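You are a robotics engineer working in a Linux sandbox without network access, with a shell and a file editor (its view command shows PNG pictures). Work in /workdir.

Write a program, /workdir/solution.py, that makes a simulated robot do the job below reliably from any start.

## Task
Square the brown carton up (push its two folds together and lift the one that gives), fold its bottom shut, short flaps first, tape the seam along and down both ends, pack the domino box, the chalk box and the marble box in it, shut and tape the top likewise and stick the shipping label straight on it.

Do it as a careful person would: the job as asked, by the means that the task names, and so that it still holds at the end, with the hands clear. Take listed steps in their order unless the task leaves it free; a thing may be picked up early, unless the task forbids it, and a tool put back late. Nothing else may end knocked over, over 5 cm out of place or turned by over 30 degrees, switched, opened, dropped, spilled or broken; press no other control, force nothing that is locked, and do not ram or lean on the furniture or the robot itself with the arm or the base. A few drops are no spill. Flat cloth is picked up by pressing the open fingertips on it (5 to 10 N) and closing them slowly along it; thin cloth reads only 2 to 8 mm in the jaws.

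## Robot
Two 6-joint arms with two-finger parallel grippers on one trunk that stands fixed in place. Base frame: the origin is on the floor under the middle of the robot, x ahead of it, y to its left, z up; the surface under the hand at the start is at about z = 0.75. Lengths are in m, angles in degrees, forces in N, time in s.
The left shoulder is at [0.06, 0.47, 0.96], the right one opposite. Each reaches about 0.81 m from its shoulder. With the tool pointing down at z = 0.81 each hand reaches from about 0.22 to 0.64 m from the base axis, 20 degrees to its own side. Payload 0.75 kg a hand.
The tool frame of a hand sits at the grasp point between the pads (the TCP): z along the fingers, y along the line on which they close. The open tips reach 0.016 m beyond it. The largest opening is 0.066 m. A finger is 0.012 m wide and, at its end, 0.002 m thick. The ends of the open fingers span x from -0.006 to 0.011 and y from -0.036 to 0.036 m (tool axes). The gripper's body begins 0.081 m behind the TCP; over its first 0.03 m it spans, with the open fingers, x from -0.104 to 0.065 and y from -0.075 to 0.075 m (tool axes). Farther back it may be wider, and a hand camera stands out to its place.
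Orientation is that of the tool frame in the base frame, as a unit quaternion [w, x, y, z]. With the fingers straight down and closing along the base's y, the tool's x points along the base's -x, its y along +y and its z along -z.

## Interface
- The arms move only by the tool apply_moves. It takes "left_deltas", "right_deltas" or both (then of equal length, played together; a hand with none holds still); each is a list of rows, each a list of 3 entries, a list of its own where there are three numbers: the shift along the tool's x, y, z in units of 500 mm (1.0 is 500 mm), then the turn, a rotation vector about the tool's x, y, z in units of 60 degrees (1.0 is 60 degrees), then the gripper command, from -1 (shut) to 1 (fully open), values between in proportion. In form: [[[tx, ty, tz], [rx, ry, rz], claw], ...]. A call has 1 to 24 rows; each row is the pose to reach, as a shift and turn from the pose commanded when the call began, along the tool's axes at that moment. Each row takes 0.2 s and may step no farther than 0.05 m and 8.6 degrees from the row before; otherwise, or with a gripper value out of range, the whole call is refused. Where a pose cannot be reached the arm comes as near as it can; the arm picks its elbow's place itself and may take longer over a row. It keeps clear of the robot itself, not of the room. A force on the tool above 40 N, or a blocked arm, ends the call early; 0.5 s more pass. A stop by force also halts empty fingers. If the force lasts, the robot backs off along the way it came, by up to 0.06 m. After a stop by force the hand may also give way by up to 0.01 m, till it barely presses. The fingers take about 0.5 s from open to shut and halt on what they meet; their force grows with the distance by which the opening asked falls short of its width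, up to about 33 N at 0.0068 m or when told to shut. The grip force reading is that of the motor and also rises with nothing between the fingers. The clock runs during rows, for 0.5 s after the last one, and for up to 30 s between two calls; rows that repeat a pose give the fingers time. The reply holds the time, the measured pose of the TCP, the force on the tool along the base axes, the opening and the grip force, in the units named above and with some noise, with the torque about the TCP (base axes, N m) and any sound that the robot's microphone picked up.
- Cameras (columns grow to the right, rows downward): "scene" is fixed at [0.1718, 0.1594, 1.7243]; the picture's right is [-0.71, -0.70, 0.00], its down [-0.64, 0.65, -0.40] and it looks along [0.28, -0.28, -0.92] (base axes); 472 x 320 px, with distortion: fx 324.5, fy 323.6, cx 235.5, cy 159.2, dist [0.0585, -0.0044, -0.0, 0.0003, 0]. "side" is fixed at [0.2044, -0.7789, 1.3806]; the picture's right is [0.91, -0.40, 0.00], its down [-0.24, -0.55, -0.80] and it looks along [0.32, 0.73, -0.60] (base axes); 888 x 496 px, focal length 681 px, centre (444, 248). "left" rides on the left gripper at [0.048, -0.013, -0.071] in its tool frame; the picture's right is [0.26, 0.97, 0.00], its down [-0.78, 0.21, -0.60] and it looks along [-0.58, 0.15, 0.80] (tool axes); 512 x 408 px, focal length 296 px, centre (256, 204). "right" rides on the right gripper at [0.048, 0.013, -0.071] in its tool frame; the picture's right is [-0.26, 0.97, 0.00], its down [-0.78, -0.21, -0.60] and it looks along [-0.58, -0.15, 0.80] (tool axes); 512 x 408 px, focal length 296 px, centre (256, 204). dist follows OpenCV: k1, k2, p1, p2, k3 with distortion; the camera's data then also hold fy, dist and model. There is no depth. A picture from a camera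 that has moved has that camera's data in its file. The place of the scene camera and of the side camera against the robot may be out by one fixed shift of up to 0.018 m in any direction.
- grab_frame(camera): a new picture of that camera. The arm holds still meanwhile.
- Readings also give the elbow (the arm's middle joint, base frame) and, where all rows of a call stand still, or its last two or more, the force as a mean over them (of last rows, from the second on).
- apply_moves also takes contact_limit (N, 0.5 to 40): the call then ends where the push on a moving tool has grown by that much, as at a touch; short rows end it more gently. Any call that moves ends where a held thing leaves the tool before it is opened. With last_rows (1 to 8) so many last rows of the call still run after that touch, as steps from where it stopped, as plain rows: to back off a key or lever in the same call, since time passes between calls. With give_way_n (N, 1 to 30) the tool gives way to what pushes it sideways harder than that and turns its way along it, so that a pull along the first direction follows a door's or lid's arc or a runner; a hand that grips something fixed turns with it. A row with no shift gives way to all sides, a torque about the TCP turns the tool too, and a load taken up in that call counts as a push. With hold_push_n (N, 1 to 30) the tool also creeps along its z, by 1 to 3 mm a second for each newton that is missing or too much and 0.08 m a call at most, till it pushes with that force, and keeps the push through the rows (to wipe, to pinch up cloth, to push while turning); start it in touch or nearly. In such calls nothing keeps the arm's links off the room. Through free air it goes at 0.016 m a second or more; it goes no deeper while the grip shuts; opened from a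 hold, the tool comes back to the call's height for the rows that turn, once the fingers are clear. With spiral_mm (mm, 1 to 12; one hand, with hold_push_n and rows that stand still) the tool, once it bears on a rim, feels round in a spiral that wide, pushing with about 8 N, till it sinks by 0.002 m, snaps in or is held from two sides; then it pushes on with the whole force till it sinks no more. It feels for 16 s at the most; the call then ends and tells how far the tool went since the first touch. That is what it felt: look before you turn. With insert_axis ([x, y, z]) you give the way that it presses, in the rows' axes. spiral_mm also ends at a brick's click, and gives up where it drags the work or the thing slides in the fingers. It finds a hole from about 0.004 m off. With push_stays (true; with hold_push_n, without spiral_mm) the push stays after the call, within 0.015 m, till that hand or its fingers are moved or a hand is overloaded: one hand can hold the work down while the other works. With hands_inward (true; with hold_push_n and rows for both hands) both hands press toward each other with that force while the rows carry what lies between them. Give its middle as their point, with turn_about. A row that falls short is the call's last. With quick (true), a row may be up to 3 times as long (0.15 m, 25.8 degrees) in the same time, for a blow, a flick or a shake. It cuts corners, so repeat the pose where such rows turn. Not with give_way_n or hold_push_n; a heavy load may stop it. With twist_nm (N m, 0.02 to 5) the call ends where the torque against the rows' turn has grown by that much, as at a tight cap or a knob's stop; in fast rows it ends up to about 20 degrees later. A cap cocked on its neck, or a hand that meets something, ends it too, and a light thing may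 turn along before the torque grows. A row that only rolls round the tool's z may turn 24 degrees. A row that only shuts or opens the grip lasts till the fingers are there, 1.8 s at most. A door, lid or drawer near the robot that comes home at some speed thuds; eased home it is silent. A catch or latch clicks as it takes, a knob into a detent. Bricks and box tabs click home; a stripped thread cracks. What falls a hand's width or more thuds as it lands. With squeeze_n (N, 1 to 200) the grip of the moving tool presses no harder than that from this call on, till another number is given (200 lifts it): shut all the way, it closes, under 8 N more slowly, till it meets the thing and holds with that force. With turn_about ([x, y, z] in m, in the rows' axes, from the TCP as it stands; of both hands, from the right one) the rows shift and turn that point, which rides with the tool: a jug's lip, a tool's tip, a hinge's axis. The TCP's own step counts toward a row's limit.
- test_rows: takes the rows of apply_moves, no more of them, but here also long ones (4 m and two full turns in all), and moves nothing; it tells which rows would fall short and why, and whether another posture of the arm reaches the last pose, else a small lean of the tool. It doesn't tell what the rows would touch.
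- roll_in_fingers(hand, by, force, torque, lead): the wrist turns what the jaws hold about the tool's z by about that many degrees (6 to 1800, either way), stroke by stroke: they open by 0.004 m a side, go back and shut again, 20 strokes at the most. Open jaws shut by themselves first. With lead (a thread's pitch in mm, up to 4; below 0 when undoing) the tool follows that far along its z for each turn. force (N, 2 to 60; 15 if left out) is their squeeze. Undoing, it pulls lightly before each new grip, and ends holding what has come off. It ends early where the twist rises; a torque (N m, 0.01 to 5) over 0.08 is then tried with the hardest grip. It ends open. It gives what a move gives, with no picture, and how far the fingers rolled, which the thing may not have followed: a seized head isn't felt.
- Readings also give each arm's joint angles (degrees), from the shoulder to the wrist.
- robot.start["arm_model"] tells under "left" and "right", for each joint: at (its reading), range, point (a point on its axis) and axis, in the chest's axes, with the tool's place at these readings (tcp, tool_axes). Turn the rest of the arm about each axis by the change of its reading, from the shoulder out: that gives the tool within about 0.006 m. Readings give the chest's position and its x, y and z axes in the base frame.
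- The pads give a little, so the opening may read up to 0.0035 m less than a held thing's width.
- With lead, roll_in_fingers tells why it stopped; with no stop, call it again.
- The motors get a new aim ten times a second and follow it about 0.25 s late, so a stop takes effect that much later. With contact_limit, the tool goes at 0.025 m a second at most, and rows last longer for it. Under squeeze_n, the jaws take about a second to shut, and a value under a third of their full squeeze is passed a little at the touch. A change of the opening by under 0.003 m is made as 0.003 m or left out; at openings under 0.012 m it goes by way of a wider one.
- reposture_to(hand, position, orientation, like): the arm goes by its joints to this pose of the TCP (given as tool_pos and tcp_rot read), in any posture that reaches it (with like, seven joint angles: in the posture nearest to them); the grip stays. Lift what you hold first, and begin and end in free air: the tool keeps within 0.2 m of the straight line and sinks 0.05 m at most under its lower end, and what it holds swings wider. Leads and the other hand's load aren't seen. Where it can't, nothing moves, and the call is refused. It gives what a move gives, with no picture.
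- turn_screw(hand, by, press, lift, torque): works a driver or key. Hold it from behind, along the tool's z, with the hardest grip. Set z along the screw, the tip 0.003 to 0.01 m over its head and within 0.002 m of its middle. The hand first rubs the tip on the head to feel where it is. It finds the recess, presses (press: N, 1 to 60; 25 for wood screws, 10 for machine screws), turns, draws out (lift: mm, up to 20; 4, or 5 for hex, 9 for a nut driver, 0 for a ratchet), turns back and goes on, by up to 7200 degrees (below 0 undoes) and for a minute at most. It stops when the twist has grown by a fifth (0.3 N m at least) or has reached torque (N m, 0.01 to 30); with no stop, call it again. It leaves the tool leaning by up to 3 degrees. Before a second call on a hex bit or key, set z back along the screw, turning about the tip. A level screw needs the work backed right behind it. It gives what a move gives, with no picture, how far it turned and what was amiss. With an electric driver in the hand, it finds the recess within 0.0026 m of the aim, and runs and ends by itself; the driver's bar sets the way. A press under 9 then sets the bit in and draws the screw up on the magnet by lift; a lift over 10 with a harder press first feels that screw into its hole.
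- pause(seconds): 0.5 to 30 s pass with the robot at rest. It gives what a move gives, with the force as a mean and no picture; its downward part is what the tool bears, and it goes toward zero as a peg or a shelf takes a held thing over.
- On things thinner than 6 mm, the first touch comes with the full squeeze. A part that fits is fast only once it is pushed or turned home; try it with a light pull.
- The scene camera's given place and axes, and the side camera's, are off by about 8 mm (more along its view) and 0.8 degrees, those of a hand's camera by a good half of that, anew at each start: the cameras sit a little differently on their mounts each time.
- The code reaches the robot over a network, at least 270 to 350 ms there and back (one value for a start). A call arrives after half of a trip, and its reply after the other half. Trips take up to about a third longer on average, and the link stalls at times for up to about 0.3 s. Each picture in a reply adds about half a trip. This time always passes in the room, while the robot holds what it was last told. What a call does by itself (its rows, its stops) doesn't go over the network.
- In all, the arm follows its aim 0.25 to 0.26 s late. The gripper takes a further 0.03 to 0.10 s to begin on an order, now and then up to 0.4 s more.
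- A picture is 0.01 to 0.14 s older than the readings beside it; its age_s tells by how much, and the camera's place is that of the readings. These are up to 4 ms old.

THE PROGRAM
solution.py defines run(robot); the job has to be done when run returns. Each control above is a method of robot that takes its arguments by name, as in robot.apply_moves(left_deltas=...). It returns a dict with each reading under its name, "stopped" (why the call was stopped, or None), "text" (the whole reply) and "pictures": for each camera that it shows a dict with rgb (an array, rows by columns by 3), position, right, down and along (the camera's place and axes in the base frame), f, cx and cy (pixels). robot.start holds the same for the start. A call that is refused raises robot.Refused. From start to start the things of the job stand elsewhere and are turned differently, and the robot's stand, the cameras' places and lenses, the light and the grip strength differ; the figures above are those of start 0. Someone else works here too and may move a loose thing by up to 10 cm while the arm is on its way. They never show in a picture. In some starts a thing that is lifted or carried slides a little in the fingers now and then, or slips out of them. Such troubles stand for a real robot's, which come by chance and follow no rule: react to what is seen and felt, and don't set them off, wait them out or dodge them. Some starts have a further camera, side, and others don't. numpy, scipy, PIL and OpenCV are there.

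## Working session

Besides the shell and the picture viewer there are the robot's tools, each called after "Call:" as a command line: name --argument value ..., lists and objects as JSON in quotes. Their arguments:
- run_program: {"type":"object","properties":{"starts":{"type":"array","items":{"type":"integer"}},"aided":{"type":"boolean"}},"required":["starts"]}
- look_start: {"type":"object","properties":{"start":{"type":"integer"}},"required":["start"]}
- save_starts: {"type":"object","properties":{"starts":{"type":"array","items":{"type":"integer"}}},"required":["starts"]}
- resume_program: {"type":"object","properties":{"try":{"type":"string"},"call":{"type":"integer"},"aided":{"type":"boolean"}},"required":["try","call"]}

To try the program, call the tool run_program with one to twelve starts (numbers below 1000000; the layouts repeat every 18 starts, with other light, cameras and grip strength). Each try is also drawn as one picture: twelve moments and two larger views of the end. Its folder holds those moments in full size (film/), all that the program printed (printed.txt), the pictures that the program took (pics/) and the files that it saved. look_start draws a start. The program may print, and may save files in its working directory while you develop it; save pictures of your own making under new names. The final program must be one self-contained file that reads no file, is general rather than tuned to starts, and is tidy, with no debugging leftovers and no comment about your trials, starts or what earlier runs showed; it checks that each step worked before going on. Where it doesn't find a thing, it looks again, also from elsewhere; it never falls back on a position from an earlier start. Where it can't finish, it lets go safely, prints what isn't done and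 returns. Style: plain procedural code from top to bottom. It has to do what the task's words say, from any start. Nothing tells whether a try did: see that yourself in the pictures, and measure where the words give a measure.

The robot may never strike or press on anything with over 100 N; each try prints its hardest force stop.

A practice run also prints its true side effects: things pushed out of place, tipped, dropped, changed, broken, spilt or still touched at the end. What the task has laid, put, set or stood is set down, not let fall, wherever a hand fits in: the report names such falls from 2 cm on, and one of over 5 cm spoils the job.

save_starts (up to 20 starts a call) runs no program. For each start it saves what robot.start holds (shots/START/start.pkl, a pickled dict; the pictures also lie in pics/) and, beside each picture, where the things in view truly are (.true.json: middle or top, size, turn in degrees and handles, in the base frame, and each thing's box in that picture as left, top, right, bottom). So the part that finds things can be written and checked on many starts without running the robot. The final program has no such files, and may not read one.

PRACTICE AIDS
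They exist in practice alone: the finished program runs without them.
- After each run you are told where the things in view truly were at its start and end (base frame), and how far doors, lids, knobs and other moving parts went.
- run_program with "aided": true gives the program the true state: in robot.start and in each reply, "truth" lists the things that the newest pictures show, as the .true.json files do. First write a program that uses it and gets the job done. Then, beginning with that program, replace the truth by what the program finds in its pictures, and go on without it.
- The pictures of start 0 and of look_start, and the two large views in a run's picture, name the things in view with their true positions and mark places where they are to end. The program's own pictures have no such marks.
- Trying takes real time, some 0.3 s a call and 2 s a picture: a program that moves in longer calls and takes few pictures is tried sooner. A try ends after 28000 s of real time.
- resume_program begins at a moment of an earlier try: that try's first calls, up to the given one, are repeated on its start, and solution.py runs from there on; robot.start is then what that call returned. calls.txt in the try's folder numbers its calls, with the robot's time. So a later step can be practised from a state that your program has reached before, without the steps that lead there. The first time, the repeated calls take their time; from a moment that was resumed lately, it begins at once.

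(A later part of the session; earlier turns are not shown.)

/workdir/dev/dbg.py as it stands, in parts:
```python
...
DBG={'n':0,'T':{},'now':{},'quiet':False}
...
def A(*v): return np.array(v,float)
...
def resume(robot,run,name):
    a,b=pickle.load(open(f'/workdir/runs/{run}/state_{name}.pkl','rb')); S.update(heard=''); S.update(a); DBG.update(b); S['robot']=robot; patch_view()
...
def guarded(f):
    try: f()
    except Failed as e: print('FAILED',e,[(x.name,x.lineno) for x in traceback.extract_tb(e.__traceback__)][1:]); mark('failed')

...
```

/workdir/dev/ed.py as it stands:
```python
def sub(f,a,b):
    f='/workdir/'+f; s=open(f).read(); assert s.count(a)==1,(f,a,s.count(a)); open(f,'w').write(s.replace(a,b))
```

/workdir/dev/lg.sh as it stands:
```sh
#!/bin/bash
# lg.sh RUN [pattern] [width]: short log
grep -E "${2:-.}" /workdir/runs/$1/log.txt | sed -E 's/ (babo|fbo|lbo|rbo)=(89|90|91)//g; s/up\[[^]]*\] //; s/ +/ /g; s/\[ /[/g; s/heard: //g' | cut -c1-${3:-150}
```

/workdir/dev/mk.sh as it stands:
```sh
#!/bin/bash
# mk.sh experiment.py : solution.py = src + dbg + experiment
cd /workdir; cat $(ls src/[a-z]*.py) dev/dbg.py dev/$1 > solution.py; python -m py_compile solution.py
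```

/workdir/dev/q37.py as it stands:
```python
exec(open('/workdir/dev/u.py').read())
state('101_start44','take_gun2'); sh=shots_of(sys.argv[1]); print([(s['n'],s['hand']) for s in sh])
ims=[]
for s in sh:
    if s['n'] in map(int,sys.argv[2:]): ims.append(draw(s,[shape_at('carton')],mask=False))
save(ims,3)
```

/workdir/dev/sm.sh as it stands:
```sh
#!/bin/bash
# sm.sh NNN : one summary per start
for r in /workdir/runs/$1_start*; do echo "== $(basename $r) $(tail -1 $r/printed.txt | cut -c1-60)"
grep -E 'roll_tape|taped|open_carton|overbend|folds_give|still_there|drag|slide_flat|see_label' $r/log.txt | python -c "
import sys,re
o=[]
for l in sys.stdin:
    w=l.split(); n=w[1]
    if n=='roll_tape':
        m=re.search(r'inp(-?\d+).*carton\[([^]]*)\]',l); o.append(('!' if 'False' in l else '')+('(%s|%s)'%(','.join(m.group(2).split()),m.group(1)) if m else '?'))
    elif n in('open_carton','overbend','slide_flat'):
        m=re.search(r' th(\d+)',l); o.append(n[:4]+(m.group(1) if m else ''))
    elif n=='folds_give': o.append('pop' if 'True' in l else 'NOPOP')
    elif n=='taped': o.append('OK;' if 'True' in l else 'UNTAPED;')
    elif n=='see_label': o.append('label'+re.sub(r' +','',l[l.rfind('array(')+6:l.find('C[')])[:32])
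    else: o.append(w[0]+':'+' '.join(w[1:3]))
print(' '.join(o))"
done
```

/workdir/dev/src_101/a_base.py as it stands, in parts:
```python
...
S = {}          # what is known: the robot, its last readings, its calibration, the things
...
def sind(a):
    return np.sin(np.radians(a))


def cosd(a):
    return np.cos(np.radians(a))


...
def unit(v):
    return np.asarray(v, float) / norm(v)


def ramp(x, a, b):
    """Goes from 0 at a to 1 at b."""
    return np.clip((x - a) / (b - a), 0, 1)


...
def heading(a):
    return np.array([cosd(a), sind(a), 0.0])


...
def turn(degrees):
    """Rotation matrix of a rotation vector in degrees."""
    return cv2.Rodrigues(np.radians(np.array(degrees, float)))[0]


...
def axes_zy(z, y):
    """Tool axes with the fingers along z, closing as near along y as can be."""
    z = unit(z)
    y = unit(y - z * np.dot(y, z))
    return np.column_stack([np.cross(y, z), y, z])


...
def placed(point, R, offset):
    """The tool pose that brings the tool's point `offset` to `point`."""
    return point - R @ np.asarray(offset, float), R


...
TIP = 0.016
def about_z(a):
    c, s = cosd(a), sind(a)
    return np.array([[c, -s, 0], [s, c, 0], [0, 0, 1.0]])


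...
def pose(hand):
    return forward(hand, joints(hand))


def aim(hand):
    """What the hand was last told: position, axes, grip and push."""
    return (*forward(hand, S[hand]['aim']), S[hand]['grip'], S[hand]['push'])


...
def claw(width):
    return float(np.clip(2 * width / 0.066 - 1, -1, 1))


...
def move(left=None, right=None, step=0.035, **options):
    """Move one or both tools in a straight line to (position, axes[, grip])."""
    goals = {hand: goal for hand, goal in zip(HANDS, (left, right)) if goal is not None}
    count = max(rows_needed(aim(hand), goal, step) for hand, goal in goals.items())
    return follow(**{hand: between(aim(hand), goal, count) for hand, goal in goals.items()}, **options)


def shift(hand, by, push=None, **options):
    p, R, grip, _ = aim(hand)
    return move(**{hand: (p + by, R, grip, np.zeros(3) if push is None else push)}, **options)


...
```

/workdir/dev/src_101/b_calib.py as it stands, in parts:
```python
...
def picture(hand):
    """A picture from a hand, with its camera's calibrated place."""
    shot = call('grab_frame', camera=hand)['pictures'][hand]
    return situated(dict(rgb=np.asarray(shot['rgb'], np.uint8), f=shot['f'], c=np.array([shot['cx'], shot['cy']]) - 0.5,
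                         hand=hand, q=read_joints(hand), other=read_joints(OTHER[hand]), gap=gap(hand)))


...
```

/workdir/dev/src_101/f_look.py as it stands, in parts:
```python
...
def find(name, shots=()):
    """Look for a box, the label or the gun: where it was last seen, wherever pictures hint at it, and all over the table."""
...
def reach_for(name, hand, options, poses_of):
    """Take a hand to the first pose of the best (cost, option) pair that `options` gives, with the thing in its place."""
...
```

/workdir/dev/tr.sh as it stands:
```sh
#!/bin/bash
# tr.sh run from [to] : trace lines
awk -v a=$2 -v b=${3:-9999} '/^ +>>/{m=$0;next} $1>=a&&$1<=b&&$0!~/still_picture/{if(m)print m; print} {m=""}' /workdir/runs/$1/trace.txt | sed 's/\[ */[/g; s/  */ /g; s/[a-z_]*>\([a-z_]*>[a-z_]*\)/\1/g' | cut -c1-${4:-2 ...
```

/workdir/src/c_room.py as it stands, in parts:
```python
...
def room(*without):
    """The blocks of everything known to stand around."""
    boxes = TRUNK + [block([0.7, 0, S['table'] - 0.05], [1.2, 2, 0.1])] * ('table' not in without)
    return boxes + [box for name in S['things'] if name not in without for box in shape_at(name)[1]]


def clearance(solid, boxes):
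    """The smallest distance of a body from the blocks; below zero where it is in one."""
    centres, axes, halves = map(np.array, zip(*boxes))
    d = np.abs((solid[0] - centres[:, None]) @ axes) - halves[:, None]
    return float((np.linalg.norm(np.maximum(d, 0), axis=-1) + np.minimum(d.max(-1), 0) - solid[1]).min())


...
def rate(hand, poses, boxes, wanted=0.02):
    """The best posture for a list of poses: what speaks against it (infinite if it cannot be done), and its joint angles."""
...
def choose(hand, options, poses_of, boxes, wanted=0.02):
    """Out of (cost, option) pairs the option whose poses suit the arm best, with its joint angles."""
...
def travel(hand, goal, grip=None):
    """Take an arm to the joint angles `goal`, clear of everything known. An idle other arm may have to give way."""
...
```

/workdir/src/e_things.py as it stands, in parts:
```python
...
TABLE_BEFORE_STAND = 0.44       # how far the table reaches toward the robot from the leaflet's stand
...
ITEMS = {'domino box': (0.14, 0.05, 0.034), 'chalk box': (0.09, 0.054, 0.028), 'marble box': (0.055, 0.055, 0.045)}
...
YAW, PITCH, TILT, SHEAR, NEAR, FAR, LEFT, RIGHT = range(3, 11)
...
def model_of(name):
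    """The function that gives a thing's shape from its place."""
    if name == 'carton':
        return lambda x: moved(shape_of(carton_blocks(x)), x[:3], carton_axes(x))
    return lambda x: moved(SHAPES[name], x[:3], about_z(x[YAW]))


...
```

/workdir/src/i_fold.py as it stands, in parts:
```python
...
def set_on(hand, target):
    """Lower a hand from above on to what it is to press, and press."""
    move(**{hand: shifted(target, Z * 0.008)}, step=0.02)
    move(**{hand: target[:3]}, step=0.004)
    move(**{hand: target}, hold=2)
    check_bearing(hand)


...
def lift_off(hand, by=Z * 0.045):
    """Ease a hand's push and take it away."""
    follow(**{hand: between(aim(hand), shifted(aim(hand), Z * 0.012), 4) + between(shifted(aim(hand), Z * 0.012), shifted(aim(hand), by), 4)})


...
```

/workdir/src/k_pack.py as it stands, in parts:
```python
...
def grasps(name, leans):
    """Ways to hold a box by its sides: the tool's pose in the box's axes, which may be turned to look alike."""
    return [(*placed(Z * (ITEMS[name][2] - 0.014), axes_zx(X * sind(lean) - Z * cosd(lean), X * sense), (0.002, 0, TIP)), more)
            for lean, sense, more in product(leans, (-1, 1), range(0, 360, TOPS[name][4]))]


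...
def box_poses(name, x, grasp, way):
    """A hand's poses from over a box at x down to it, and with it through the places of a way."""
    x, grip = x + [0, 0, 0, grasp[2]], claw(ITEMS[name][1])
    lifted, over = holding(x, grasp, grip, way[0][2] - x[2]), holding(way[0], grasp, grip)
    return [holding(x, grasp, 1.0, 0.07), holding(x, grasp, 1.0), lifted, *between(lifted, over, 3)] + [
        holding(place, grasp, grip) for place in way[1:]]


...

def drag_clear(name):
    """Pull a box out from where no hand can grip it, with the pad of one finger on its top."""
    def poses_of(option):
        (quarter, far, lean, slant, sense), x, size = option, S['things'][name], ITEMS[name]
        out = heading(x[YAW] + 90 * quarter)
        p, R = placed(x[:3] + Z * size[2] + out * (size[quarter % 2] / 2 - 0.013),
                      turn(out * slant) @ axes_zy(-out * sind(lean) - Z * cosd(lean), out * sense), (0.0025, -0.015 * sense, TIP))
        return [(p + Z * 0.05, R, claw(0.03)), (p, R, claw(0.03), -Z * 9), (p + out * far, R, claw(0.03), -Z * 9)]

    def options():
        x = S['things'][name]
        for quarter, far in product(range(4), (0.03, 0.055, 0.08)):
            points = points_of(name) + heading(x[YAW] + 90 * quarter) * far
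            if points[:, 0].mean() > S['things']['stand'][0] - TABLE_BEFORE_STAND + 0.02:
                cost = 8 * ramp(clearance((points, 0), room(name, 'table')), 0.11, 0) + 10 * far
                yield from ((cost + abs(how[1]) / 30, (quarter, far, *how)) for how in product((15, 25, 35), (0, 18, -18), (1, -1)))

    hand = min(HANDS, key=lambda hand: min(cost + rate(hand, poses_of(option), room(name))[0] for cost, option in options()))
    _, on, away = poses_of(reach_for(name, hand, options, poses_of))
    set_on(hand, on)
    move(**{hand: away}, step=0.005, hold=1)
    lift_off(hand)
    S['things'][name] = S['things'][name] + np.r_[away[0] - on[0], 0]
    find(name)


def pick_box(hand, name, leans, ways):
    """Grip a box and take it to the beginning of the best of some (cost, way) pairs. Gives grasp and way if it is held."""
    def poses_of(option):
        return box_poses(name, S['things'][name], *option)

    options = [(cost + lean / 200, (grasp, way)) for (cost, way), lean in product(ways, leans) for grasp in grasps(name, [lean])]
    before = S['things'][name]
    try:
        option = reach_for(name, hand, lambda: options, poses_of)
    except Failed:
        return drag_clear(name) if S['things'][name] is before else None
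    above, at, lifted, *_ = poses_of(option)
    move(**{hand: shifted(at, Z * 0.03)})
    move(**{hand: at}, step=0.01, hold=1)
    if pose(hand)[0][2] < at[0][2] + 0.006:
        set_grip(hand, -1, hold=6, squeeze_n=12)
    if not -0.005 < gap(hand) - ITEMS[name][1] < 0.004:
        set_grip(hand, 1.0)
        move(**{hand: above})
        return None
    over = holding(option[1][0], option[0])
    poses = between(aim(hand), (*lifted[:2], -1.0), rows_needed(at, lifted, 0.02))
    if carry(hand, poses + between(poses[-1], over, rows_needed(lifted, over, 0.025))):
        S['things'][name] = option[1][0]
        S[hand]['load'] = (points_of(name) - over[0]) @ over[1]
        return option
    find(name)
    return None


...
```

Call:
resume_program --try "101_start46" --call 432 --aided true

```text
start 46: the program ran to its end; ended at 1330 s after 165 calls; force stops 0; side effects: none; picture: runs/103_start46/film.png
truly, at the start (base frame, m): brown carton middle [0.449, -0.08, 0.752], turned -108.0 degrees; domino box middle [0.368, 0.176, 0.773], turned -87.0 degrees; brown carton inside top [0.406, -0.067, 0.828], turned -108.0 degrees; chalk box middle [0.46, 0.16, 0.77], turned -80.0 degrees; marble box middle [0.454, 0.27, 0.778], turned -76.0 degrees; shipping label middle [0.582, 0.197, 0.831], turned -84.0 degrees; brown carton front bottom flap middle [0.364, -0.053, 0.752], turned to 0.0 degrees (shut 90.0, open 0.0); brown carton back bottom flap middle [0.319, -0.196, 0.761], turned to 0.0 degrees (shut 90.0, open 0.0); brown carton left bottom flap middle [0.378, -0.021, 0.758], turned to 0.0 degrees (shut 90.0, open 0.0); brown carton back wall middle [0.403, -0.223, 0.761], turned to 178.0 degrees (shut 90.0, open 0.0); brown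 carton right bottom flap middle [0.312, -0.231, 0.754], turned to -0.0 degrees (shut 90.0, open 0.0); brown carton left wall middle [0.459, -0.047, 0.758], turned to 2.0 degrees (shut 90.0, open 0.0); brown carton right wall middle [0.393, -0.257, 0.754], turned to 2.0 degrees (shut 90.0, open 0.0); brown carton front top flap middle [0.533, -0.107, 0.752], turned to 0.0 degrees (shut 90.0, open 0.0); brown carton back top flap middle [0.488, -0.25, 0.761], turned to 0.0 degrees (shut 90.0, open 0.0); brown carton left top flap middle [0.54, -0.072, 0.758], turned to 0.0 degrees (shut 90.0, open 0.0)
truly, at the end (base frame, m): brown carton middle [0.427, -0.088, 0.802], turned -23.0 degrees; domino box middle [0.367, -0.145, 0.774], turned -22.0 degrees; brown carton inside top [0.397, -0.159, 0.758], turned -23.0 degrees; chalk box middle [0.364, -0.145, 0.805], turned -23.0 degrees; marble box middle [0.465, -0.187, 0.78], turned 157.0 degrees; shipping label middle [0.409, -0.127, 0.855], turned -110.0 degrees; brown carton back top flap middle [0.378, -0.193, 0.853], turned to 90.2 degrees (shut 90.0, open 0.0); brown carton right top flap middle [0.464, -0.185, 0.849], turned to 89.9 degrees (shut 90.0, open 0.0); brown carton front top flap middle [0.412, -0.123, 0.853], turned to 90.2 degrees (shut 90.0, open 0.0); brown carton left top flap middle [0.326, -0.131, 0.849], turned to 89.9 degrees (shut 90.0, open 0.0); label feeder middle [0.608, 0.2, 0.793], turned -84.0 degrees; brown carton back wall middle [0.363, -0.228, 0.802], turned to 88.2 degrees (shut 90.0, open 0.0); brown carton right wall middle [0.498, -0.201, 0.802], turned to 91.8 degrees (shut 90.0, open 0.0); black packing board middle [0.479, 0.222, 0.753], turned -84.0 degrees; brown carton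 left wall middle [0.292, -0.115, 0.802], turned to 91.8 degrees (shut 90.0, open 0.0); brown carton right bottom flap middle [0.464, -0.185, 0.755], turned to 89.7 degrees (shut 90.0, open 0.0)
truly, parts that move: brown carton front bottom flap turns from 90 (shut) to 0 (open) degrees: 0 at the start, 0 to 90.3 on the way, 90 at the end; brown carton back bottom flap turns from 90 (shut) to 0 (open) degrees: 0 at the start, -1.8 to 90.3 on the way, 90 at the end; brown carton left bottom flap turns from 90 (shut) to 0 (open) degrees: 0 at the start, 0 to 106.4 on the way, 89.7 at the end; brown carton back wall turns from 90 (shut) to 0 (open) degrees: 178 at the start, 45 to 178 on the way, 88.2 at the end; brown carton right bottom flap turns from 90 (shut) to 0 (open) degrees: -0 at the start, -0 to 112.1 on the way, 89.7 at the end; brown carton left wall turns from 90 (shut) to 0 (open) degrees: 2 at the start, 2 to 135 on the way, 91.8 at the end; brown carton right wall turns from 90 (shut) to 0 (open) degrees: 2 at the start, 2 to 135 on the way, 91.8 at the end; brown carton front top flap turns from 90 (shut) to 0 (open) degrees: 0 at the start, -61.1 to 90.3 on the way, 90.2 at the end
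```

```bash
cd /workdir; bash dev/tr.sh 103_start46 438 462 400 | sed 's/ t=[0-9]* [a-z_>]*>\([a-z_]*\) / \1 /; s/| C.*th[0-9]*//; s/[a-z]*bo=90//g' | grep -v travel; bash dev/lg.sh 103_start46 'see_gun|see_roller|roll_tape|start_tape|taped' 200; python dev/q37.py 103_start46 $(grep see_roller runs/103_start46/log.txt | cut -d' ' -f1)
```

```text
438 set_on L [367 -25 936] e[1 0 0] F[-5 6 5] g0.0   bat=-32  ft=-29  lt=102  rt=102
439 sweep L [333 -105 928] e[2 1 -1] F[-2 6 8] g0.0   bat=-32  ft=41  lt=101  rt=102
440 fold_long_flaps R [395 -155 872] e[0 -1 -1] F[3 3 -4] g65.9   bat=-32  ft=41  lt=84 rt=88
441 fold_long_flaps R [406 -166 922] e[0 -2 -1] F[-1 -1 -5] g65.9   bat=-32  ft=42  lt=84 rt=88
442 fold_long_flaps R [429 -193 983] e[1 -2 1] F[0 0 -4] g65.9   bat=-32  ft=42  lt=84 rt=88
443 sweep L [323 -132 874] e[1 1 -4] F[-2 3 6] g0.0   bat=-32  ft=87  lt=89 rt=90
445 set_on R [473 -152 885] e[0 -1 2] F[2 1 3] g0.0  bat=-32  ft=87  lt=89  rt=90
446 set_on R [473 -152 878] e[0 0 3] F[2 0 6] g0.0  bat=-32  ft=87  lt=89  rt=90
447 set_on R [473 -152 876] e[0 -1 1] F[3 0 21] g0.0  bat=-32  ft=90  lt=90  rt=90
448 lift_off L [322 -134 923] e[0 -1 1] F[4 -6 -5] g0.0   bat=-32  ft=90 lt=90  rt=90
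450 reposture   bat=-32  ft=90 lt=90  rt=90
452 set_on L [372 -108 885] e[2 -1 0] F[1 -2 2] g0.0  bat=-32  ft=90  lt=90  rt=90
453 set_on L [372 -108 877] e[2 0 1] F[1 -2 2] g0.0  bat=-32  ft=90  lt=90  rt=90
454 set_on L [371 -106 875] e[1 2 -1] F[5 -6 16] g0.0  bat=-32  ft=90  lt=90  rt=90
455 lift_off R [472 -151 920] e[-1 1 0] F[0 1 -3] g0.0   bat=-32  ft=90  lt=90 rt=90
457 set_on R [398 -281 943] e[1 -1 1] F[-3 0 4] g0.0   bat=-32  ft=90  lt=90  rt=90
458 set_on R [398 -281 935] e[0 -1 1] F[-5 -1 3] g0.0   bat=-32  ft=90  lt=90  rt=90
459 set_on R [398 -281 935] e[0 -1 1] F[-7 -2 6] g0.0   bat=-32  ft=90  lt=90  rt=90
460 sweep R [441 -178 912] e[-2 -12 35] F[2 1 3] g0.0   bat=55  ft=90  lt=90 rt=90
461 sweep R [442 -165 876] e[-1 1 -1] F[-2 1 10] g0.0  bat=84  ft=90  lt=90  rt=90
462 lift_off L [370 -107 920] e[0 1 -1] F[-2 2 -3] g0.0   bat=84  ft=90 lt=90  rt=90
486 see_gun [193.2 34.5 -17.3] piv -5.0 G piv-5 inp1 tool[199 37 -19] carton[-87 18 125]
489 see_roller [-0.004 16.821] G piv-5 inp1 tool[198 36 -19] carton[-86 1 105]
493 roll_tape [-126. 34.] 5.6 snap, rip G piv-5 inp-7 tool[204 8 -18] carton[-126 3 27]
497 see_gun [198. 34.5 -13.4] piv -3.7 G piv-4 inp0 tool[203 33 -14] carton[-132 11 79]
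501 see_roller [-0.001 15.741] G piv-4 inp0 tool[202 36 -14] carton[-99 1 79]
503 start_tape True G piv-4 inp1 tool[202 38 -15] carton[-95 1 64]
505 roll_tape [-25. 64.] 8.7 rip, rip G piv-4 inp0 tool[200 37 -14] carton[-30 -1 65]
513 roll_tape [98. 64.] 8.7 rip, rip, riprip G piv-4 inp-0 tool[198 35 -15] carton[98 0 64]
519 roll_tape [126. -8.] 5.6 rip, snap, rip G piv-4 inp9 tool[188 67 -17] carton[126 -1 -6]
545 taped True
[(470, 'right'), (474, 'right'), (486, 'right'), (489, 'left'), (497, 'right'), (501, 'left'), (536, 'left'), (539, 'right'), (542, 'left'), (545, 'right'), (548, 'left'), (558, 'right'), (560, 'right'), (591, 'left'), (594, 'right'), (597, 'right')]
```

View /workdir/v/a.png

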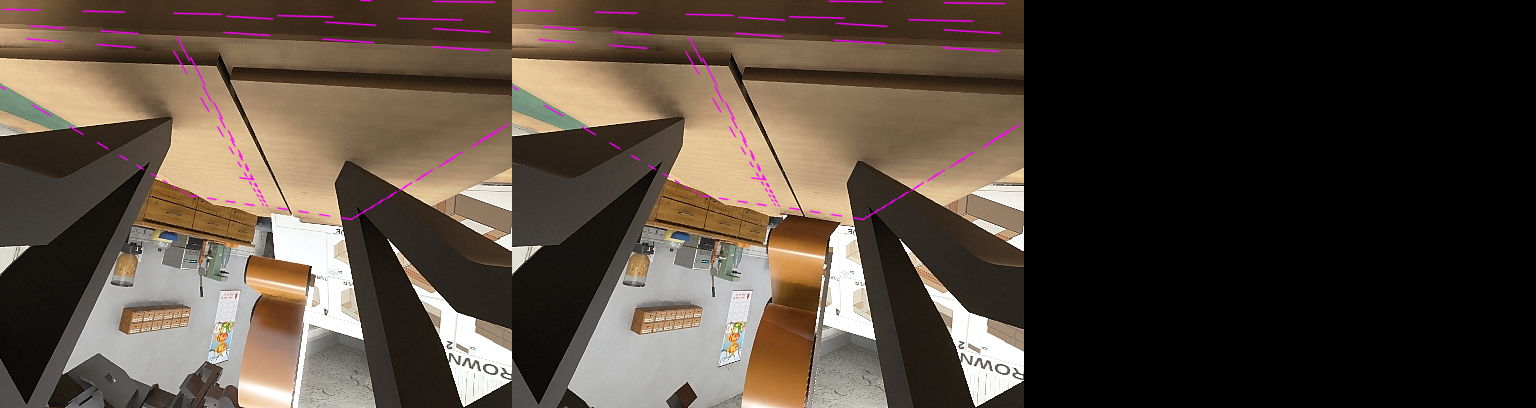

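Call:
resume_program --try "101_start53" --call 288 --aided true

```text
start 53: the program ran to its end; ended at 992 s after 168 calls; force stops 0; side effects: none; picture: runs/104_start53/film.png
truly, at the start (base frame, m): brown carton middle [0.336, -0.197, 0.752], turned -83.0 degrees; domino box middle [0.254, 0.068, 0.773], turned -89.0 degrees; brown carton inside top [0.292, -0.203, 0.828], turned -83.0 degrees; chalk box middle [0.345, 0.048, 0.77], turned -82.0 degrees; marble box middle [0.343, 0.159, 0.778], turned -78.0 degrees; shipping label middle [0.468, 0.081, 0.831], turned -86.0 degrees; black packing board middle [0.366, 0.11, 0.753], turned -86.0 degrees; brown carton left wall middle [0.332, -0.162, 0.758], turned to 2.0 degrees (shut 90.0, open 0.0); brown carton left top flap middle [0.416, -0.152, 0.758], turned to 0.0 degrees (shut 90.0, open 0.0); brown carton front top flap middle [0.424, -0.186, 0.752], turned to 0.0 degrees (shut 90.0, open 0.0); label feeder middle [0.494, 0.083, 0.793], turned -86.0 degrees; brown carton left bottom flap middle [0.247, -0.173, 0.758], turned to 0.0 degrees (shut 90.0, open 0.0); brown carton back wall middle [0.354, -0.346, 0.761], turned to 178.0 degrees (shut 90.0, open 0.0); brown carton front bottom flap middle [0.248, -0.208, 0.752], turned to 0.0 degrees (shut 90.0, open 0.0); brown carton back top flap middle [0.443, -0.335, 0.761], turned to 0.0 degrees (shut 90.0, open 0.0); brown carton back bottom flap middle [0.266, -0.357, 0.761], turned to 0.0 degrees (shut 90.0, open 0.0)
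truly, at the end (base frame, m): brown carton middle [0.406, -0.341, 0.802], turned -179.0 degrees; domino box middle [0.372, -0.266, 0.774], turned -179.0 degrees; brown carton inside top [0.405, -0.265, 0.758], turned -179.0 degrees; chalk box middle [0.369, -0.266, 0.805], turned -179.0 degrees; marble box middle [0.479, -0.262, 0.78], turned -180.0 degrees; shipping label middle [0.468, 0.081, 0.831], turned -86.0 degrees; brown carton left top flap middle [0.515, -0.262, 0.887], turned to 0.5 degrees (shut 90.0, open 0.0); brown carton back top flap middle [0.4, -0.169, 0.886], turned to -29.9 degrees (shut 90.0, open 0.0); brown carton front top flap middle [0.407, -0.361, 0.886], turned to -31.5 degrees (shut 90.0, open 0.0); brown carton right top flap middle [0.292, -0.267, 0.887], turned to 1.3 degrees (shut 90.0, open 0.0); brown carton left wall middle [0.515, -0.262, 0.802], turned to 89.0 degrees (shut 90.0, open 0.0); brown carton back wall middle [0.4, -0.188, 0.802], turned to 91.0 degrees (shut 90.0, open 0.0); brown carton right wall middle [0.292, -0.267, 0.802], turned to 89.0 degrees (shut 90.0, open 0.0); brown carton left bottom flap middle [0.477, -0.263, 0.756], turned to 89.9 degrees (shut 90.0, open 0.0); brown carton front bottom flap middle [0.406, -0.303, 0.752], turned to 90.2 degrees (shut 90.0, open 0.0); brown carton back bottom flap middle [0.401, -0.226, 0.752], turned to 90.2 degrees (shut 90.0, open 0.0)
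truly, parts that move: brown carton left wall turns from 90 (shut) to 0 (open) degrees: 2 at the start, 2 to 135 on the way, 89 at the end; brown carton left top flap turns from 90 (shut) to 0 (open) degrees: 0 at the start, -0.4 to 0.5 on the way, 0.5 at the end; brown carton front top flap turns from 90 (shut) to 0 (open) degrees: 0 at the start, -65 to 7.9 on the way, -31.5 at the end; brown carton left bottom flap turns from 90 (shut) to 0 (open) degrees: 0 at the start, 0 to 109.1 on the way, 89.9 at the end; brown carton back wall turns from 90 (shut) to 0 (open) degrees: 178 at the start, 45 to 178 on the way, 91 at the end; brown carton front bottom flap turns from 90 (shut) to 0 (open) degrees: 0 at the start, -1.5 to 90.3 on the way, 90.2 at the end; brown carton back top flap turns from 90 (shut) to 0 (open) degrees: 0 at the start, -62 to 2.1 on the way, -29.9 at the end; brown carton back bottom flap turns from 90 (shut) to 0 (open) degrees: 0 at the start, -1.5 to 90.3 on the way, 90.2 at the end
```

```bash
cd /workdir; grep -E "drag|set_box" runs/104_start53/log.txt | cut -c1-120; grep "drag_clear [LR]\|drag_clear>set_on" runs/104_start53/trace.txt | sed 's/ t=[0-9]* [a-z_>]*>\([a-z_]*\) / \1 /; s/|.*//; s/  */ /g'
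```

```text
317 drag_clear (array([ 0.2479,  0.0692,  0.754 , 90.9071]), [0.254, 0.069, 0.773])
334 drag_clear (array([ 0.2481,  0.0724,  0.7532, 91.6153]), [0.254, 0.072, 0.773])
351 drag_clear (array([ 0.338 ,  0.047 ,  0.7559, 97.4042]), [0.345, 0.048, 0.77])
364 set_box ('left', 'domino box')
383 set_box ('right', 'domino box')
398 set_box ('left', 'chalk box')
417 set_box ('right', 'chalk box')
432 set_box ('left', 'marble box')
452 set_box ('right', 'marble box')
304 set_on L [250 142 812] e[ 1 -2 3] F[ 0 -1 2] g29.7 
305 set_on L [251 142 803] e[ 1 -2 2] F[ 1 -1 4] g29.7 
306 set_on L [250 145 801] e[1 0 0] F[ 2 -2 11] g30.6 
307 drag_clear L [245 178 794] e[-5 4 -7] F[ 3 -6 -3] g29.7 
321 set_on L [251 143 809] e[ 2 -1 1] F[0 0 2] g29.7 
322 set_on L [251 144 801] e[ 2 -1 1] F[0 0 5] g29.7 
323 set_on L [250 145 800] e[1 0 1] F[ 3 -1 11] g31.1 
324 drag_clear L [245 179 793] e[-3 4 -6] F[ 3 -5 -2] g29.7 
338 set_on R [346 -2 800] e[-2 2 0] F[1 2 2] g29.9 
339 set_on R [346 -3 791] e[-2 1 -1] F[-4 -3 4] g29.9 
340 set_on R [347 -3 791] e[-1 0 -1] F[ 4 6 12] g31.3 
341 drag_clear R [349 -37 785] e[-3 -4 -7] F[ 5 5 -1] g29.9 
```

```bash
cd /workdir; grep -l drag_clear runs/*/log.txt | head; for f in $(grep -l drag_clear runs/0*/log.txt); do grep drag_clear $f | head -3 | cut -c1-120; done
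```

```text
runs/096_start8/log.txt
runs/101_start53/log.txt
runs/104_start53/log.txt
352 drag_clear (array([ 0.3085, -0.0509,  0.7489, 15.7554]), [0.31, -0.051, 0.764])
```

```bash
cd /workdir; cat dev/full.py > dev/e73.py; cat >> dev/e73.py <<'E'
def run(robot):
    resume(robot,'101_start53','turn_over1'); DBG['quiet']=True
    def part():
        name='domino box'; hand='left'
        for quarter,lean,slant,sense,f in ((0,35,0,1,6),(0,35,0,-1,6),(0,25,0,1,6),(0,25,0,-1,6),(0,45,0,1,6),(0,45,0,-1,6),(0,35,18,1,6),(0,35,-18,1,6),(0,15,0,1,6)):
            x,size=S['things'][name],ITEMS[name]; far=.015
            out = heading(x[YAW] + 90 * quarter)
            p, R = placed(x[:3] + Z * size[2] + out * (size[quarter % 2] / 2 - 0.013), turn(out * slant) @ axes_zy(-out * sind(lean) - Z * cosd(lean), out * sense), (0.0025, -0.015 * sense, TIP))
            P=[(p + Z * 0.05, R, claw(0.03)), (p, R, claw(0.03), -Z * f), (p + out * far, R, claw(0.03), -Z * f)]
            try: c,way=choose(hand,[(0,0)],lambda o:P,room(name))
            except Failed: print(lean,slant,sense,'no reach'); continue
            travel(hand,way[0],P[0][2]); picture(hand); a=A(*DBG['T'][name]['centre'])
            set_on(hand,P[1]); move(**{hand:P[2]},step=.004,hold=1); e=pose(hand)[0]-aim(hand)[0]; lift_off(hand); picture(hand); b=A(*DBG['T'][name]['centre'])
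            print(lean,slant,sense,f,np.round((b-a)*1000),np.round(e*1000)); S['things'][name]=x+np.r_[(b-a)[:2],0,0]
    guarded(part)
E
bash dev/mk.sh e73.py
```

```text
(no output)
```

Call:
resume_program --try "101_start53" --call 288 --aided true

```text
start 53: the program ran to its end; ended at 738 s after 48 calls; force stops 0; side effects: none; picture: runs/105_start53/film.png
truly, at the start (base frame, m): brown carton middle [0.336, -0.197, 0.752], turned -83.0 degrees; domino box middle [0.254, 0.068, 0.773], turned -89.0 degrees; brown carton inside top [0.292, -0.203, 0.828], turned -83.0 degrees; chalk box middle [0.345, 0.048, 0.77], turned -82.0 degrees; marble box middle [0.343, 0.159, 0.778], turned -78.0 degrees; shipping label middle [0.468, 0.081, 0.831], turned -86.0 degrees; black packing board middle [0.366, 0.11, 0.753], turned -86.0 degrees; brown carton left wall middle [0.332, -0.162, 0.758], turned to 2.0 degrees (shut 90.0, open 0.0); brown carton left top flap middle [0.416, -0.152, 0.758], turned to 0.0 degrees (shut 90.0, open 0.0); brown carton front top flap middle [0.424, -0.186, 0.752], turned to 0.0 degrees (shut 90.0, open 0.0); label feeder middle [0.494, 0.083, 0.793], turned -86.0 degrees; brown carton left bottom flap middle [0.247, -0.173, 0.758], turned to 0.0 degrees (shut 90.0, open 0.0); brown carton back wall middle [0.354, -0.346, 0.761], turned to 178.0 degrees (shut 90.0, open 0.0); brown carton front bottom flap middle [0.248, -0.208, 0.752], turned to 0.0 degrees (shut 90.0, open 0.0); brown carton back top flap middle [0.443, -0.335, 0.761], turned to 0.0 degrees (shut 90.0, open 0.0); brown carton back bottom flap middle [0.266, -0.357, 0.761], turned to 0.0 degrees (shut 90.0, open 0.0)
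truly, at the end (base frame, m): brown carton middle [0.406, -0.341, 0.802], turned -179.0 degrees; domino box middle [0.254, 0.076, 0.773], turned -89.0 degrees; brown carton inside top [0.404, -0.265, 0.758], turned -179.0 degrees; chalk box middle [0.345, 0.049, 0.77], turned -82.0 degrees; marble box middle [0.343, 0.159, 0.778], turned -78.0 degrees; shipping label middle [0.468, 0.081, 0.831], turned -86.0 degrees; black packing board middle [0.366, 0.11, 0.753], turned -86.0 degrees; brown carton front top flap middle [0.406, -0.341, 0.891], turned to 0.6 degrees (shut 90.0, open 0.0); brown carton right top flap middle [0.292, -0.267, 0.887], turned to 1.3 degrees (shut 90.0, open 0.0); label feeder middle [0.494, 0.083, 0.793], turned -86.0 degrees; brown carton back top flap middle [0.4, -0.188, 0.891], turned to 1.1 degrees (shut 90.0, open 0.0); brown carton left top flap middle [0.515, -0.262, 0.887], turned to 0.5 degrees (shut 90.0, open 0.0); brown carton right wall middle [0.291, -0.267, 0.802], turned to 89.0 degrees (shut 90.0, open 0.0); red tape gun middle [0.367, -0.576, 0.785], turned 10.0 degrees; brown carton front bottom flap middle [0.405, -0.303, 0.752], turned to 90.2 degrees (shut 90.0, open 0.0); brown carton right bottom flap middle [0.329, -0.266, 0.756], turned to 89.9 degrees (shut 90.0, open 0.0)
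truly, parts that move: brown carton left wall turns from 90 (shut) to 0 (open) degrees: 2 at the start, 2 to 2 on the way, 2 at the end; brown carton left top flap turns from 90 (shut) to 0 (open) degrees: 0 at the start, 0 to 0.5 on the way, 0.5 at the end; brown carton front top flap turns from 90 (shut) to 0 (open) degrees: 0 at the start, 0 to 0.6 on the way, 0.6 at the end; brown carton left bottom flap turns from 90 (shut) to 0 (open) degrees: 0 at the start, 0 to 0 on the way, 0 at the end; brown carton back wall turns from 90 (shut) to 0 (open) degrees: 178 at the start, 91 to 178 on the way, 91 at the end; brown carton front bottom flap turns from 90 (shut) to 0 (open) degrees: 0 at the start, 0 to 90.2 on the way, 90.2 at the end; brown carton back top flap turns from 90 (shut) to 0 (open) degrees: 0 at the start, 0 to 1.1 on the way, 1.1 at the end; brown carton back bottom flap turns from 90 (shut) to 0 (open) degrees: 0 at the start, 0 to 90.2 on the way, 90.2 at the end
35 0 1 no reach
35 0 -1 6 [0. 1. 0.] [ 2. -2.  0.]
25 0 1 6 [-1.  1.  0.] [-1. -3. -0.]
25 0 -1 6 [0. 2. 0.] [-0. -1. -0.]
45 0 1 no reach
45 0 -1 no reach
35 18 1 6 [1. 2. 0.] [ 1. -1.  1.]
35 -18 1 no reach
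15 0 1 6 [0. 2. 0.] [-0. -1. -0.]
```

```bash
cd /workdir; python - <<'E'
exec(open('dev/ed.py').read())
s=open('src/k_pack.py').read(); a=s.index('def drag_clear'); b=s.index('def pick_box')
s=s[:a]+'''def push_clear(name):
    """Push a box out from where no hand can grip it, with the shut fingertips behind it."""
    def poses_of(option):
        (quarter, far, lean, slant, turned), x, size = option, S['things'][name], ITEMS[name]
        out = heading(x[YAW] + 90 * quarter)
        p, R = placed(x[:3] + Z * (size[2] - 0.014) - out * (size[quarter % 2] / 2 + 0.017),
                      turn(out * slant) @ axes_zy(-out * sind(lean) - Z * cosd(lean), about_z(turned) @ out), (0.0025, 0, TIP))
        return [(p + Z * 0.06, R, -1.0), (p, R, -1.0), (p + out * (far + 0.008), R, -1.0)]

    def options():
        x, boxes = S['things'][name], room(name, 'table')
        for quarter, far in product(range(4), (0.03, 0.055, 0.08, 0.12)):
            way = np.linspace(x, x + np.r_[heading(x[YAW] + 90 * quarter) * far, 0], 5)
            free = [clearance((model_of(name)(place)[0][:, 0], 0), boxes) for place in way]
            if way[-1, 0] > S['things']['stand'][0] - TABLE_BEFORE_STAND + 0.02 and min(free) > min(free[0], 0.008) - 0.002:
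                cost = min(6, *(rate(hand, box_poses(name, way[-1], grasp, way[-1:])[:2], boxes)[0]
                                for hand in HANDS for grasp in grasps(name, (0, 14)))) + 3 * ramp(free[-1], 0.11, 0) + 15 * far
                yield from ((cost + (how[0] + abs(how[1])) / 30, (quarter, far, *how))
                            for how in product((0, 12, 24), (0, 18, -18), range(0, 360, 90)))

    found, boxes = list(options()), room(name)
    hand = min(HANDS, key=lambda hand: min([cost + rate(hand, poses_of(option), boxes)[0] for cost, option in found] or [0]))
    _, behind, away = poses_of(reach_for(name, hand, options, poses_of))
    if move(**{hand: behind}, step=0.01, hold=1) and pose(hand)[0][2] < behind[0][2] + 0.007:
        move(**{hand: away}, step=0.008, hold=1)
        S['things'][name] = S['things'][name] + np.r_[away[0] - behind[0], 0]
    shift(hand, Z * 0.06 - unit(away[0] - behind[0]) * 0.01)
    find(name)


'''+s[b:].replace('drag_clear','push_clear')
open('src/k_pack.py','w').write(s)
E
sed -i 's/drag_clear/push_clear/' dev/full.py; sed -i 's/|drag|/|push_clear|/' dev/sm.sh
cat dev/full.py > dev/e73.py; cat >> dev/e73.py <<'E'
def run(robot):
    resume(robot,'101_start53','turn_over1'); DBG['quiet']=True
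    def part():
        for n in ('domino box','chalk box','marble box'):
            t=time.process_time(); push_clear(n); print(n,S['things'][n],DBG['T'][n]['centre'],time.process_time()-t)
    guarded(part)
E
bash dev/mk.sh e73.py
```

```text
(no output)
```

Call:
resume_program --try "101_start53" --call 288 --aided true

```text
start 53: the program ran to its end; ended at 768 s after 62 calls; force stops 0; side effects: none; picture: runs/106_start53/film.png
truly, at the start (base frame, m): brown carton middle [0.336, -0.197, 0.752], turned -83.0 degrees; domino box middle [0.254, 0.068, 0.773], turned -89.0 degrees; brown carton inside top [0.292, -0.203, 0.828], turned -83.0 degrees; chalk box middle [0.345, 0.048, 0.77], turned -82.0 degrees; marble box middle [0.343, 0.159, 0.778], turned -78.0 degrees; shipping label middle [0.468, 0.081, 0.831], turned -86.0 degrees; black packing board middle [0.366, 0.11, 0.753], turned -86.0 degrees; brown carton left wall middle [0.332, -0.162, 0.758], turned to 2.0 degrees (shut 90.0, open 0.0); brown carton left top flap middle [0.416, -0.152, 0.758], turned to 0.0 degrees (shut 90.0, open 0.0); brown carton front top flap middle [0.424, -0.186, 0.752], turned to 0.0 degrees (shut 90.0, open 0.0); label feeder middle [0.494, 0.083, 0.793], turned -86.0 degrees; brown carton left bottom flap middle [0.247, -0.173, 0.758], turned to 0.0 degrees (shut 90.0, open 0.0); brown carton back wall middle [0.354, -0.346, 0.761], turned to 178.0 degrees (shut 90.0, open 0.0); brown carton front bottom flap middle [0.248, -0.208, 0.752], turned to 0.0 degrees (shut 90.0, open 0.0); brown carton back top flap middle [0.443, -0.335, 0.761], turned to 0.0 degrees (shut 90.0, open 0.0); brown carton back bottom flap middle [0.266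, -0.357, 0.761], turned to 0.0 degrees (shut 90.0, open 0.0)
truly, at the end (base frame, m): brown carton middle [0.406, -0.341, 0.802], turned -179.0 degrees; domino box middle [0.256, 0.042, 0.773], turned -89.0 degrees; brown carton inside top [0.404, -0.265, 0.758], turned -179.0 degrees; chalk box middle [0.348, -0.005, 0.77], turned -84.0 degrees; marble box middle [0.331, 0.234, 0.778], turned -78.0 degrees; shipping label middle [0.468, 0.081, 0.831], turned -86.0 degrees; brown carton right top flap middle [0.292, -0.267, 0.887], turned to 1.3 degrees (shut 90.0, open 0.0); brown carton front top flap middle [0.406, -0.341, 0.891], turned to 0.6 degrees (shut 90.0, open 0.0); brown carton right wall middle [0.291, -0.267, 0.802], turned to 89.0 degrees (shut 90.0, open 0.0); brown carton back top flap middle [0.4, -0.188, 0.891], turned to 1.1 degrees (shut 90.0, open 0.0); brown carton right bottom flap middle [0.329, -0.266, 0.756], turned to 89.9 degrees (shut 90.0, open 0.0); black packing board middle [0.366, 0.11, 0.753], turned -86.0 degrees; brown carton left top flap middle [0.515, -0.262, 0.887], turned to 0.5 degrees (shut 90.0, open 0.0); brown carton front bottom flap middle [0.405, -0.303, 0.752], turned to 90.2 degrees (shut 90.0, open 0.0); brown carton back wall middle [0.4, -0.188, 0.802], turned to 91.0 degrees (shut 90.0, open 0.0); brown carton back bottom flap middle [0.401, -0.226, 0.752], turned to 90.2 degrees (shut 90.0, open 0.0)
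truly, parts that move: brown carton left wall turns from 90 (shut) to 0 (open) degrees: 2 at the start, 2 to 89 on the way, 89 at the end; brown carton left top flap turns from 90 (shut) to 0 (open) degrees: 0 at the start, 0 to 0.5 on the way, 0.5 at the end; brown carton front top flap turns from 90 (shut) to 0 (open) degrees: 0 at the start, 0 to 0.6 on the way, 0.6 at the end; brown carton left bottom flap turns from 90 (shut) to 0 (open) degrees: 0 at the start, 0 to 89.9 on the way, 89.9 at the end; brown carton back wall turns from 90 (shut) to 0 (open) degrees: 178 at the start, 91 to 178 on the way, 91 at the end; brown carton front bottom flap turns from 90 (shut) to 0 (open) degrees: 0 at the start, 0 to 90.2 on the way, 90.2 at the end; brown carton back top flap turns from 90 (shut) to 0 (open) degrees: 0 at the start, 0 to 1.1 on the way, 1.1 at the end; brown carton back bottom flap turns from 90 (shut) to 0 (open) degrees: 0 at the start, 0 to 90.2 on the way, 90.2 at the end
domino box [ 0.2492  0.0418  0.7542 90.7908] [0.256, 0.042, 0.773] 3.426050398
chalk box [ 0.3414 -0.0042  0.7555 95.7407] [0.348, -0.005, 0.77] 4.033244606
marble box [ 0.323   0.2379  0.7569 12.1592] [0.331, 0.234, 0.778] 5.658182769
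```

```bash
cd /workdir && cp -r src dev/src_106 && cat dev/full.py dev/whole_tail.py > dev/e56.py && bash dev/mk.sh e56.py && wc -l solution.py src/*.py && cat dev/mk.sh && cat dev/whole_tail.py && cat src/y_job.py src/z_run.py
```

```text
  2483 solution.py
   377 src/a_base.py
   166 src/b_calib.py
   184 src/c_room.py
   202 src/d_vision.py
   103 src/e_things.py
   159 src/f_look.py
   231 src/g_square.py
   139 src/h_turn.py
   163 src/i_fold.py
   288 src/j_tape.py
   187 src/k_pack.py
   115 src/l_label.py
    22 src/y_job.py
    29 src/z_run.py
  4848 total
#!/bin/bash
# mk.sh experiment.py : solution.py = src + dbg + experiment
cd /workdir; cat $(ls src/[a-z]*.py) dev/dbg.py dev/$1 > solution.py; python -m py_compile solution.py
def _wrap(step):
    def g():
        try: globals()[step.__name__]()
        except Exception as e:
            print('FAILED',repr(e),[(x.name,x.lineno) for x in traceback.extract_tb(e.__traceback__) if x.name!='g'],DBG['n']); mark('failed'); raise
    return g
STEPS=[(n,_wrap(s)) for n,s in STEPS]
DBG['quiet']=True


# ---------------------------------------------------------------- the job

def close_bottom():
    stand_on_flaps()
    close_end()


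def fill():
    turn_over(pack_spot())
    flare_flaps()
    pack()


def close_top():
    stand_carton(upright(True), 0)
    close_end()


STEPS = (('finding the things', survey), ('squaring the carton up', square_up), ('shutting and taping the bottom', close_bottom),
         ('packing the boxes', fill), ('shutting and taping the top', close_top), ('sticking the label on', stick_label))


def let_go(hand):
    """Set down what a hand still holds, and take the hand clear."""
    if S[hand]['load'] is not None:
        p, R = pose(hand)
        shift(hand, Z * (S['table'] - (p + S[hand]['load'] @ R.T)[:, 2].min()), step=0.01, contact_limit=8)
        set_grip(hand, claw(gap(hand) + 0.012), hold=3)
        empty(hand)
    if pose(hand)[0][2] < S['table'] + 0.23:
        lift_off(hand, Z * 0.06)
    park(hand)


def run(robot):
    begin(robot)
    for k, (_, step) in enumerate(STEPS):
        try:
            step()
        except Exception as trouble:
            print(f'Not done: {"; ".join(name for name, _ in STEPS[k:])}. Reason: {trouble}.')
            break
    else:
        print('The carton is packed, taped and labelled.')
    for hand in HANDS:
        try:
            let_go(hand)
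        except Exception as trouble:
            print(f'The {hand} hand stays where it is: {trouble}.')
```

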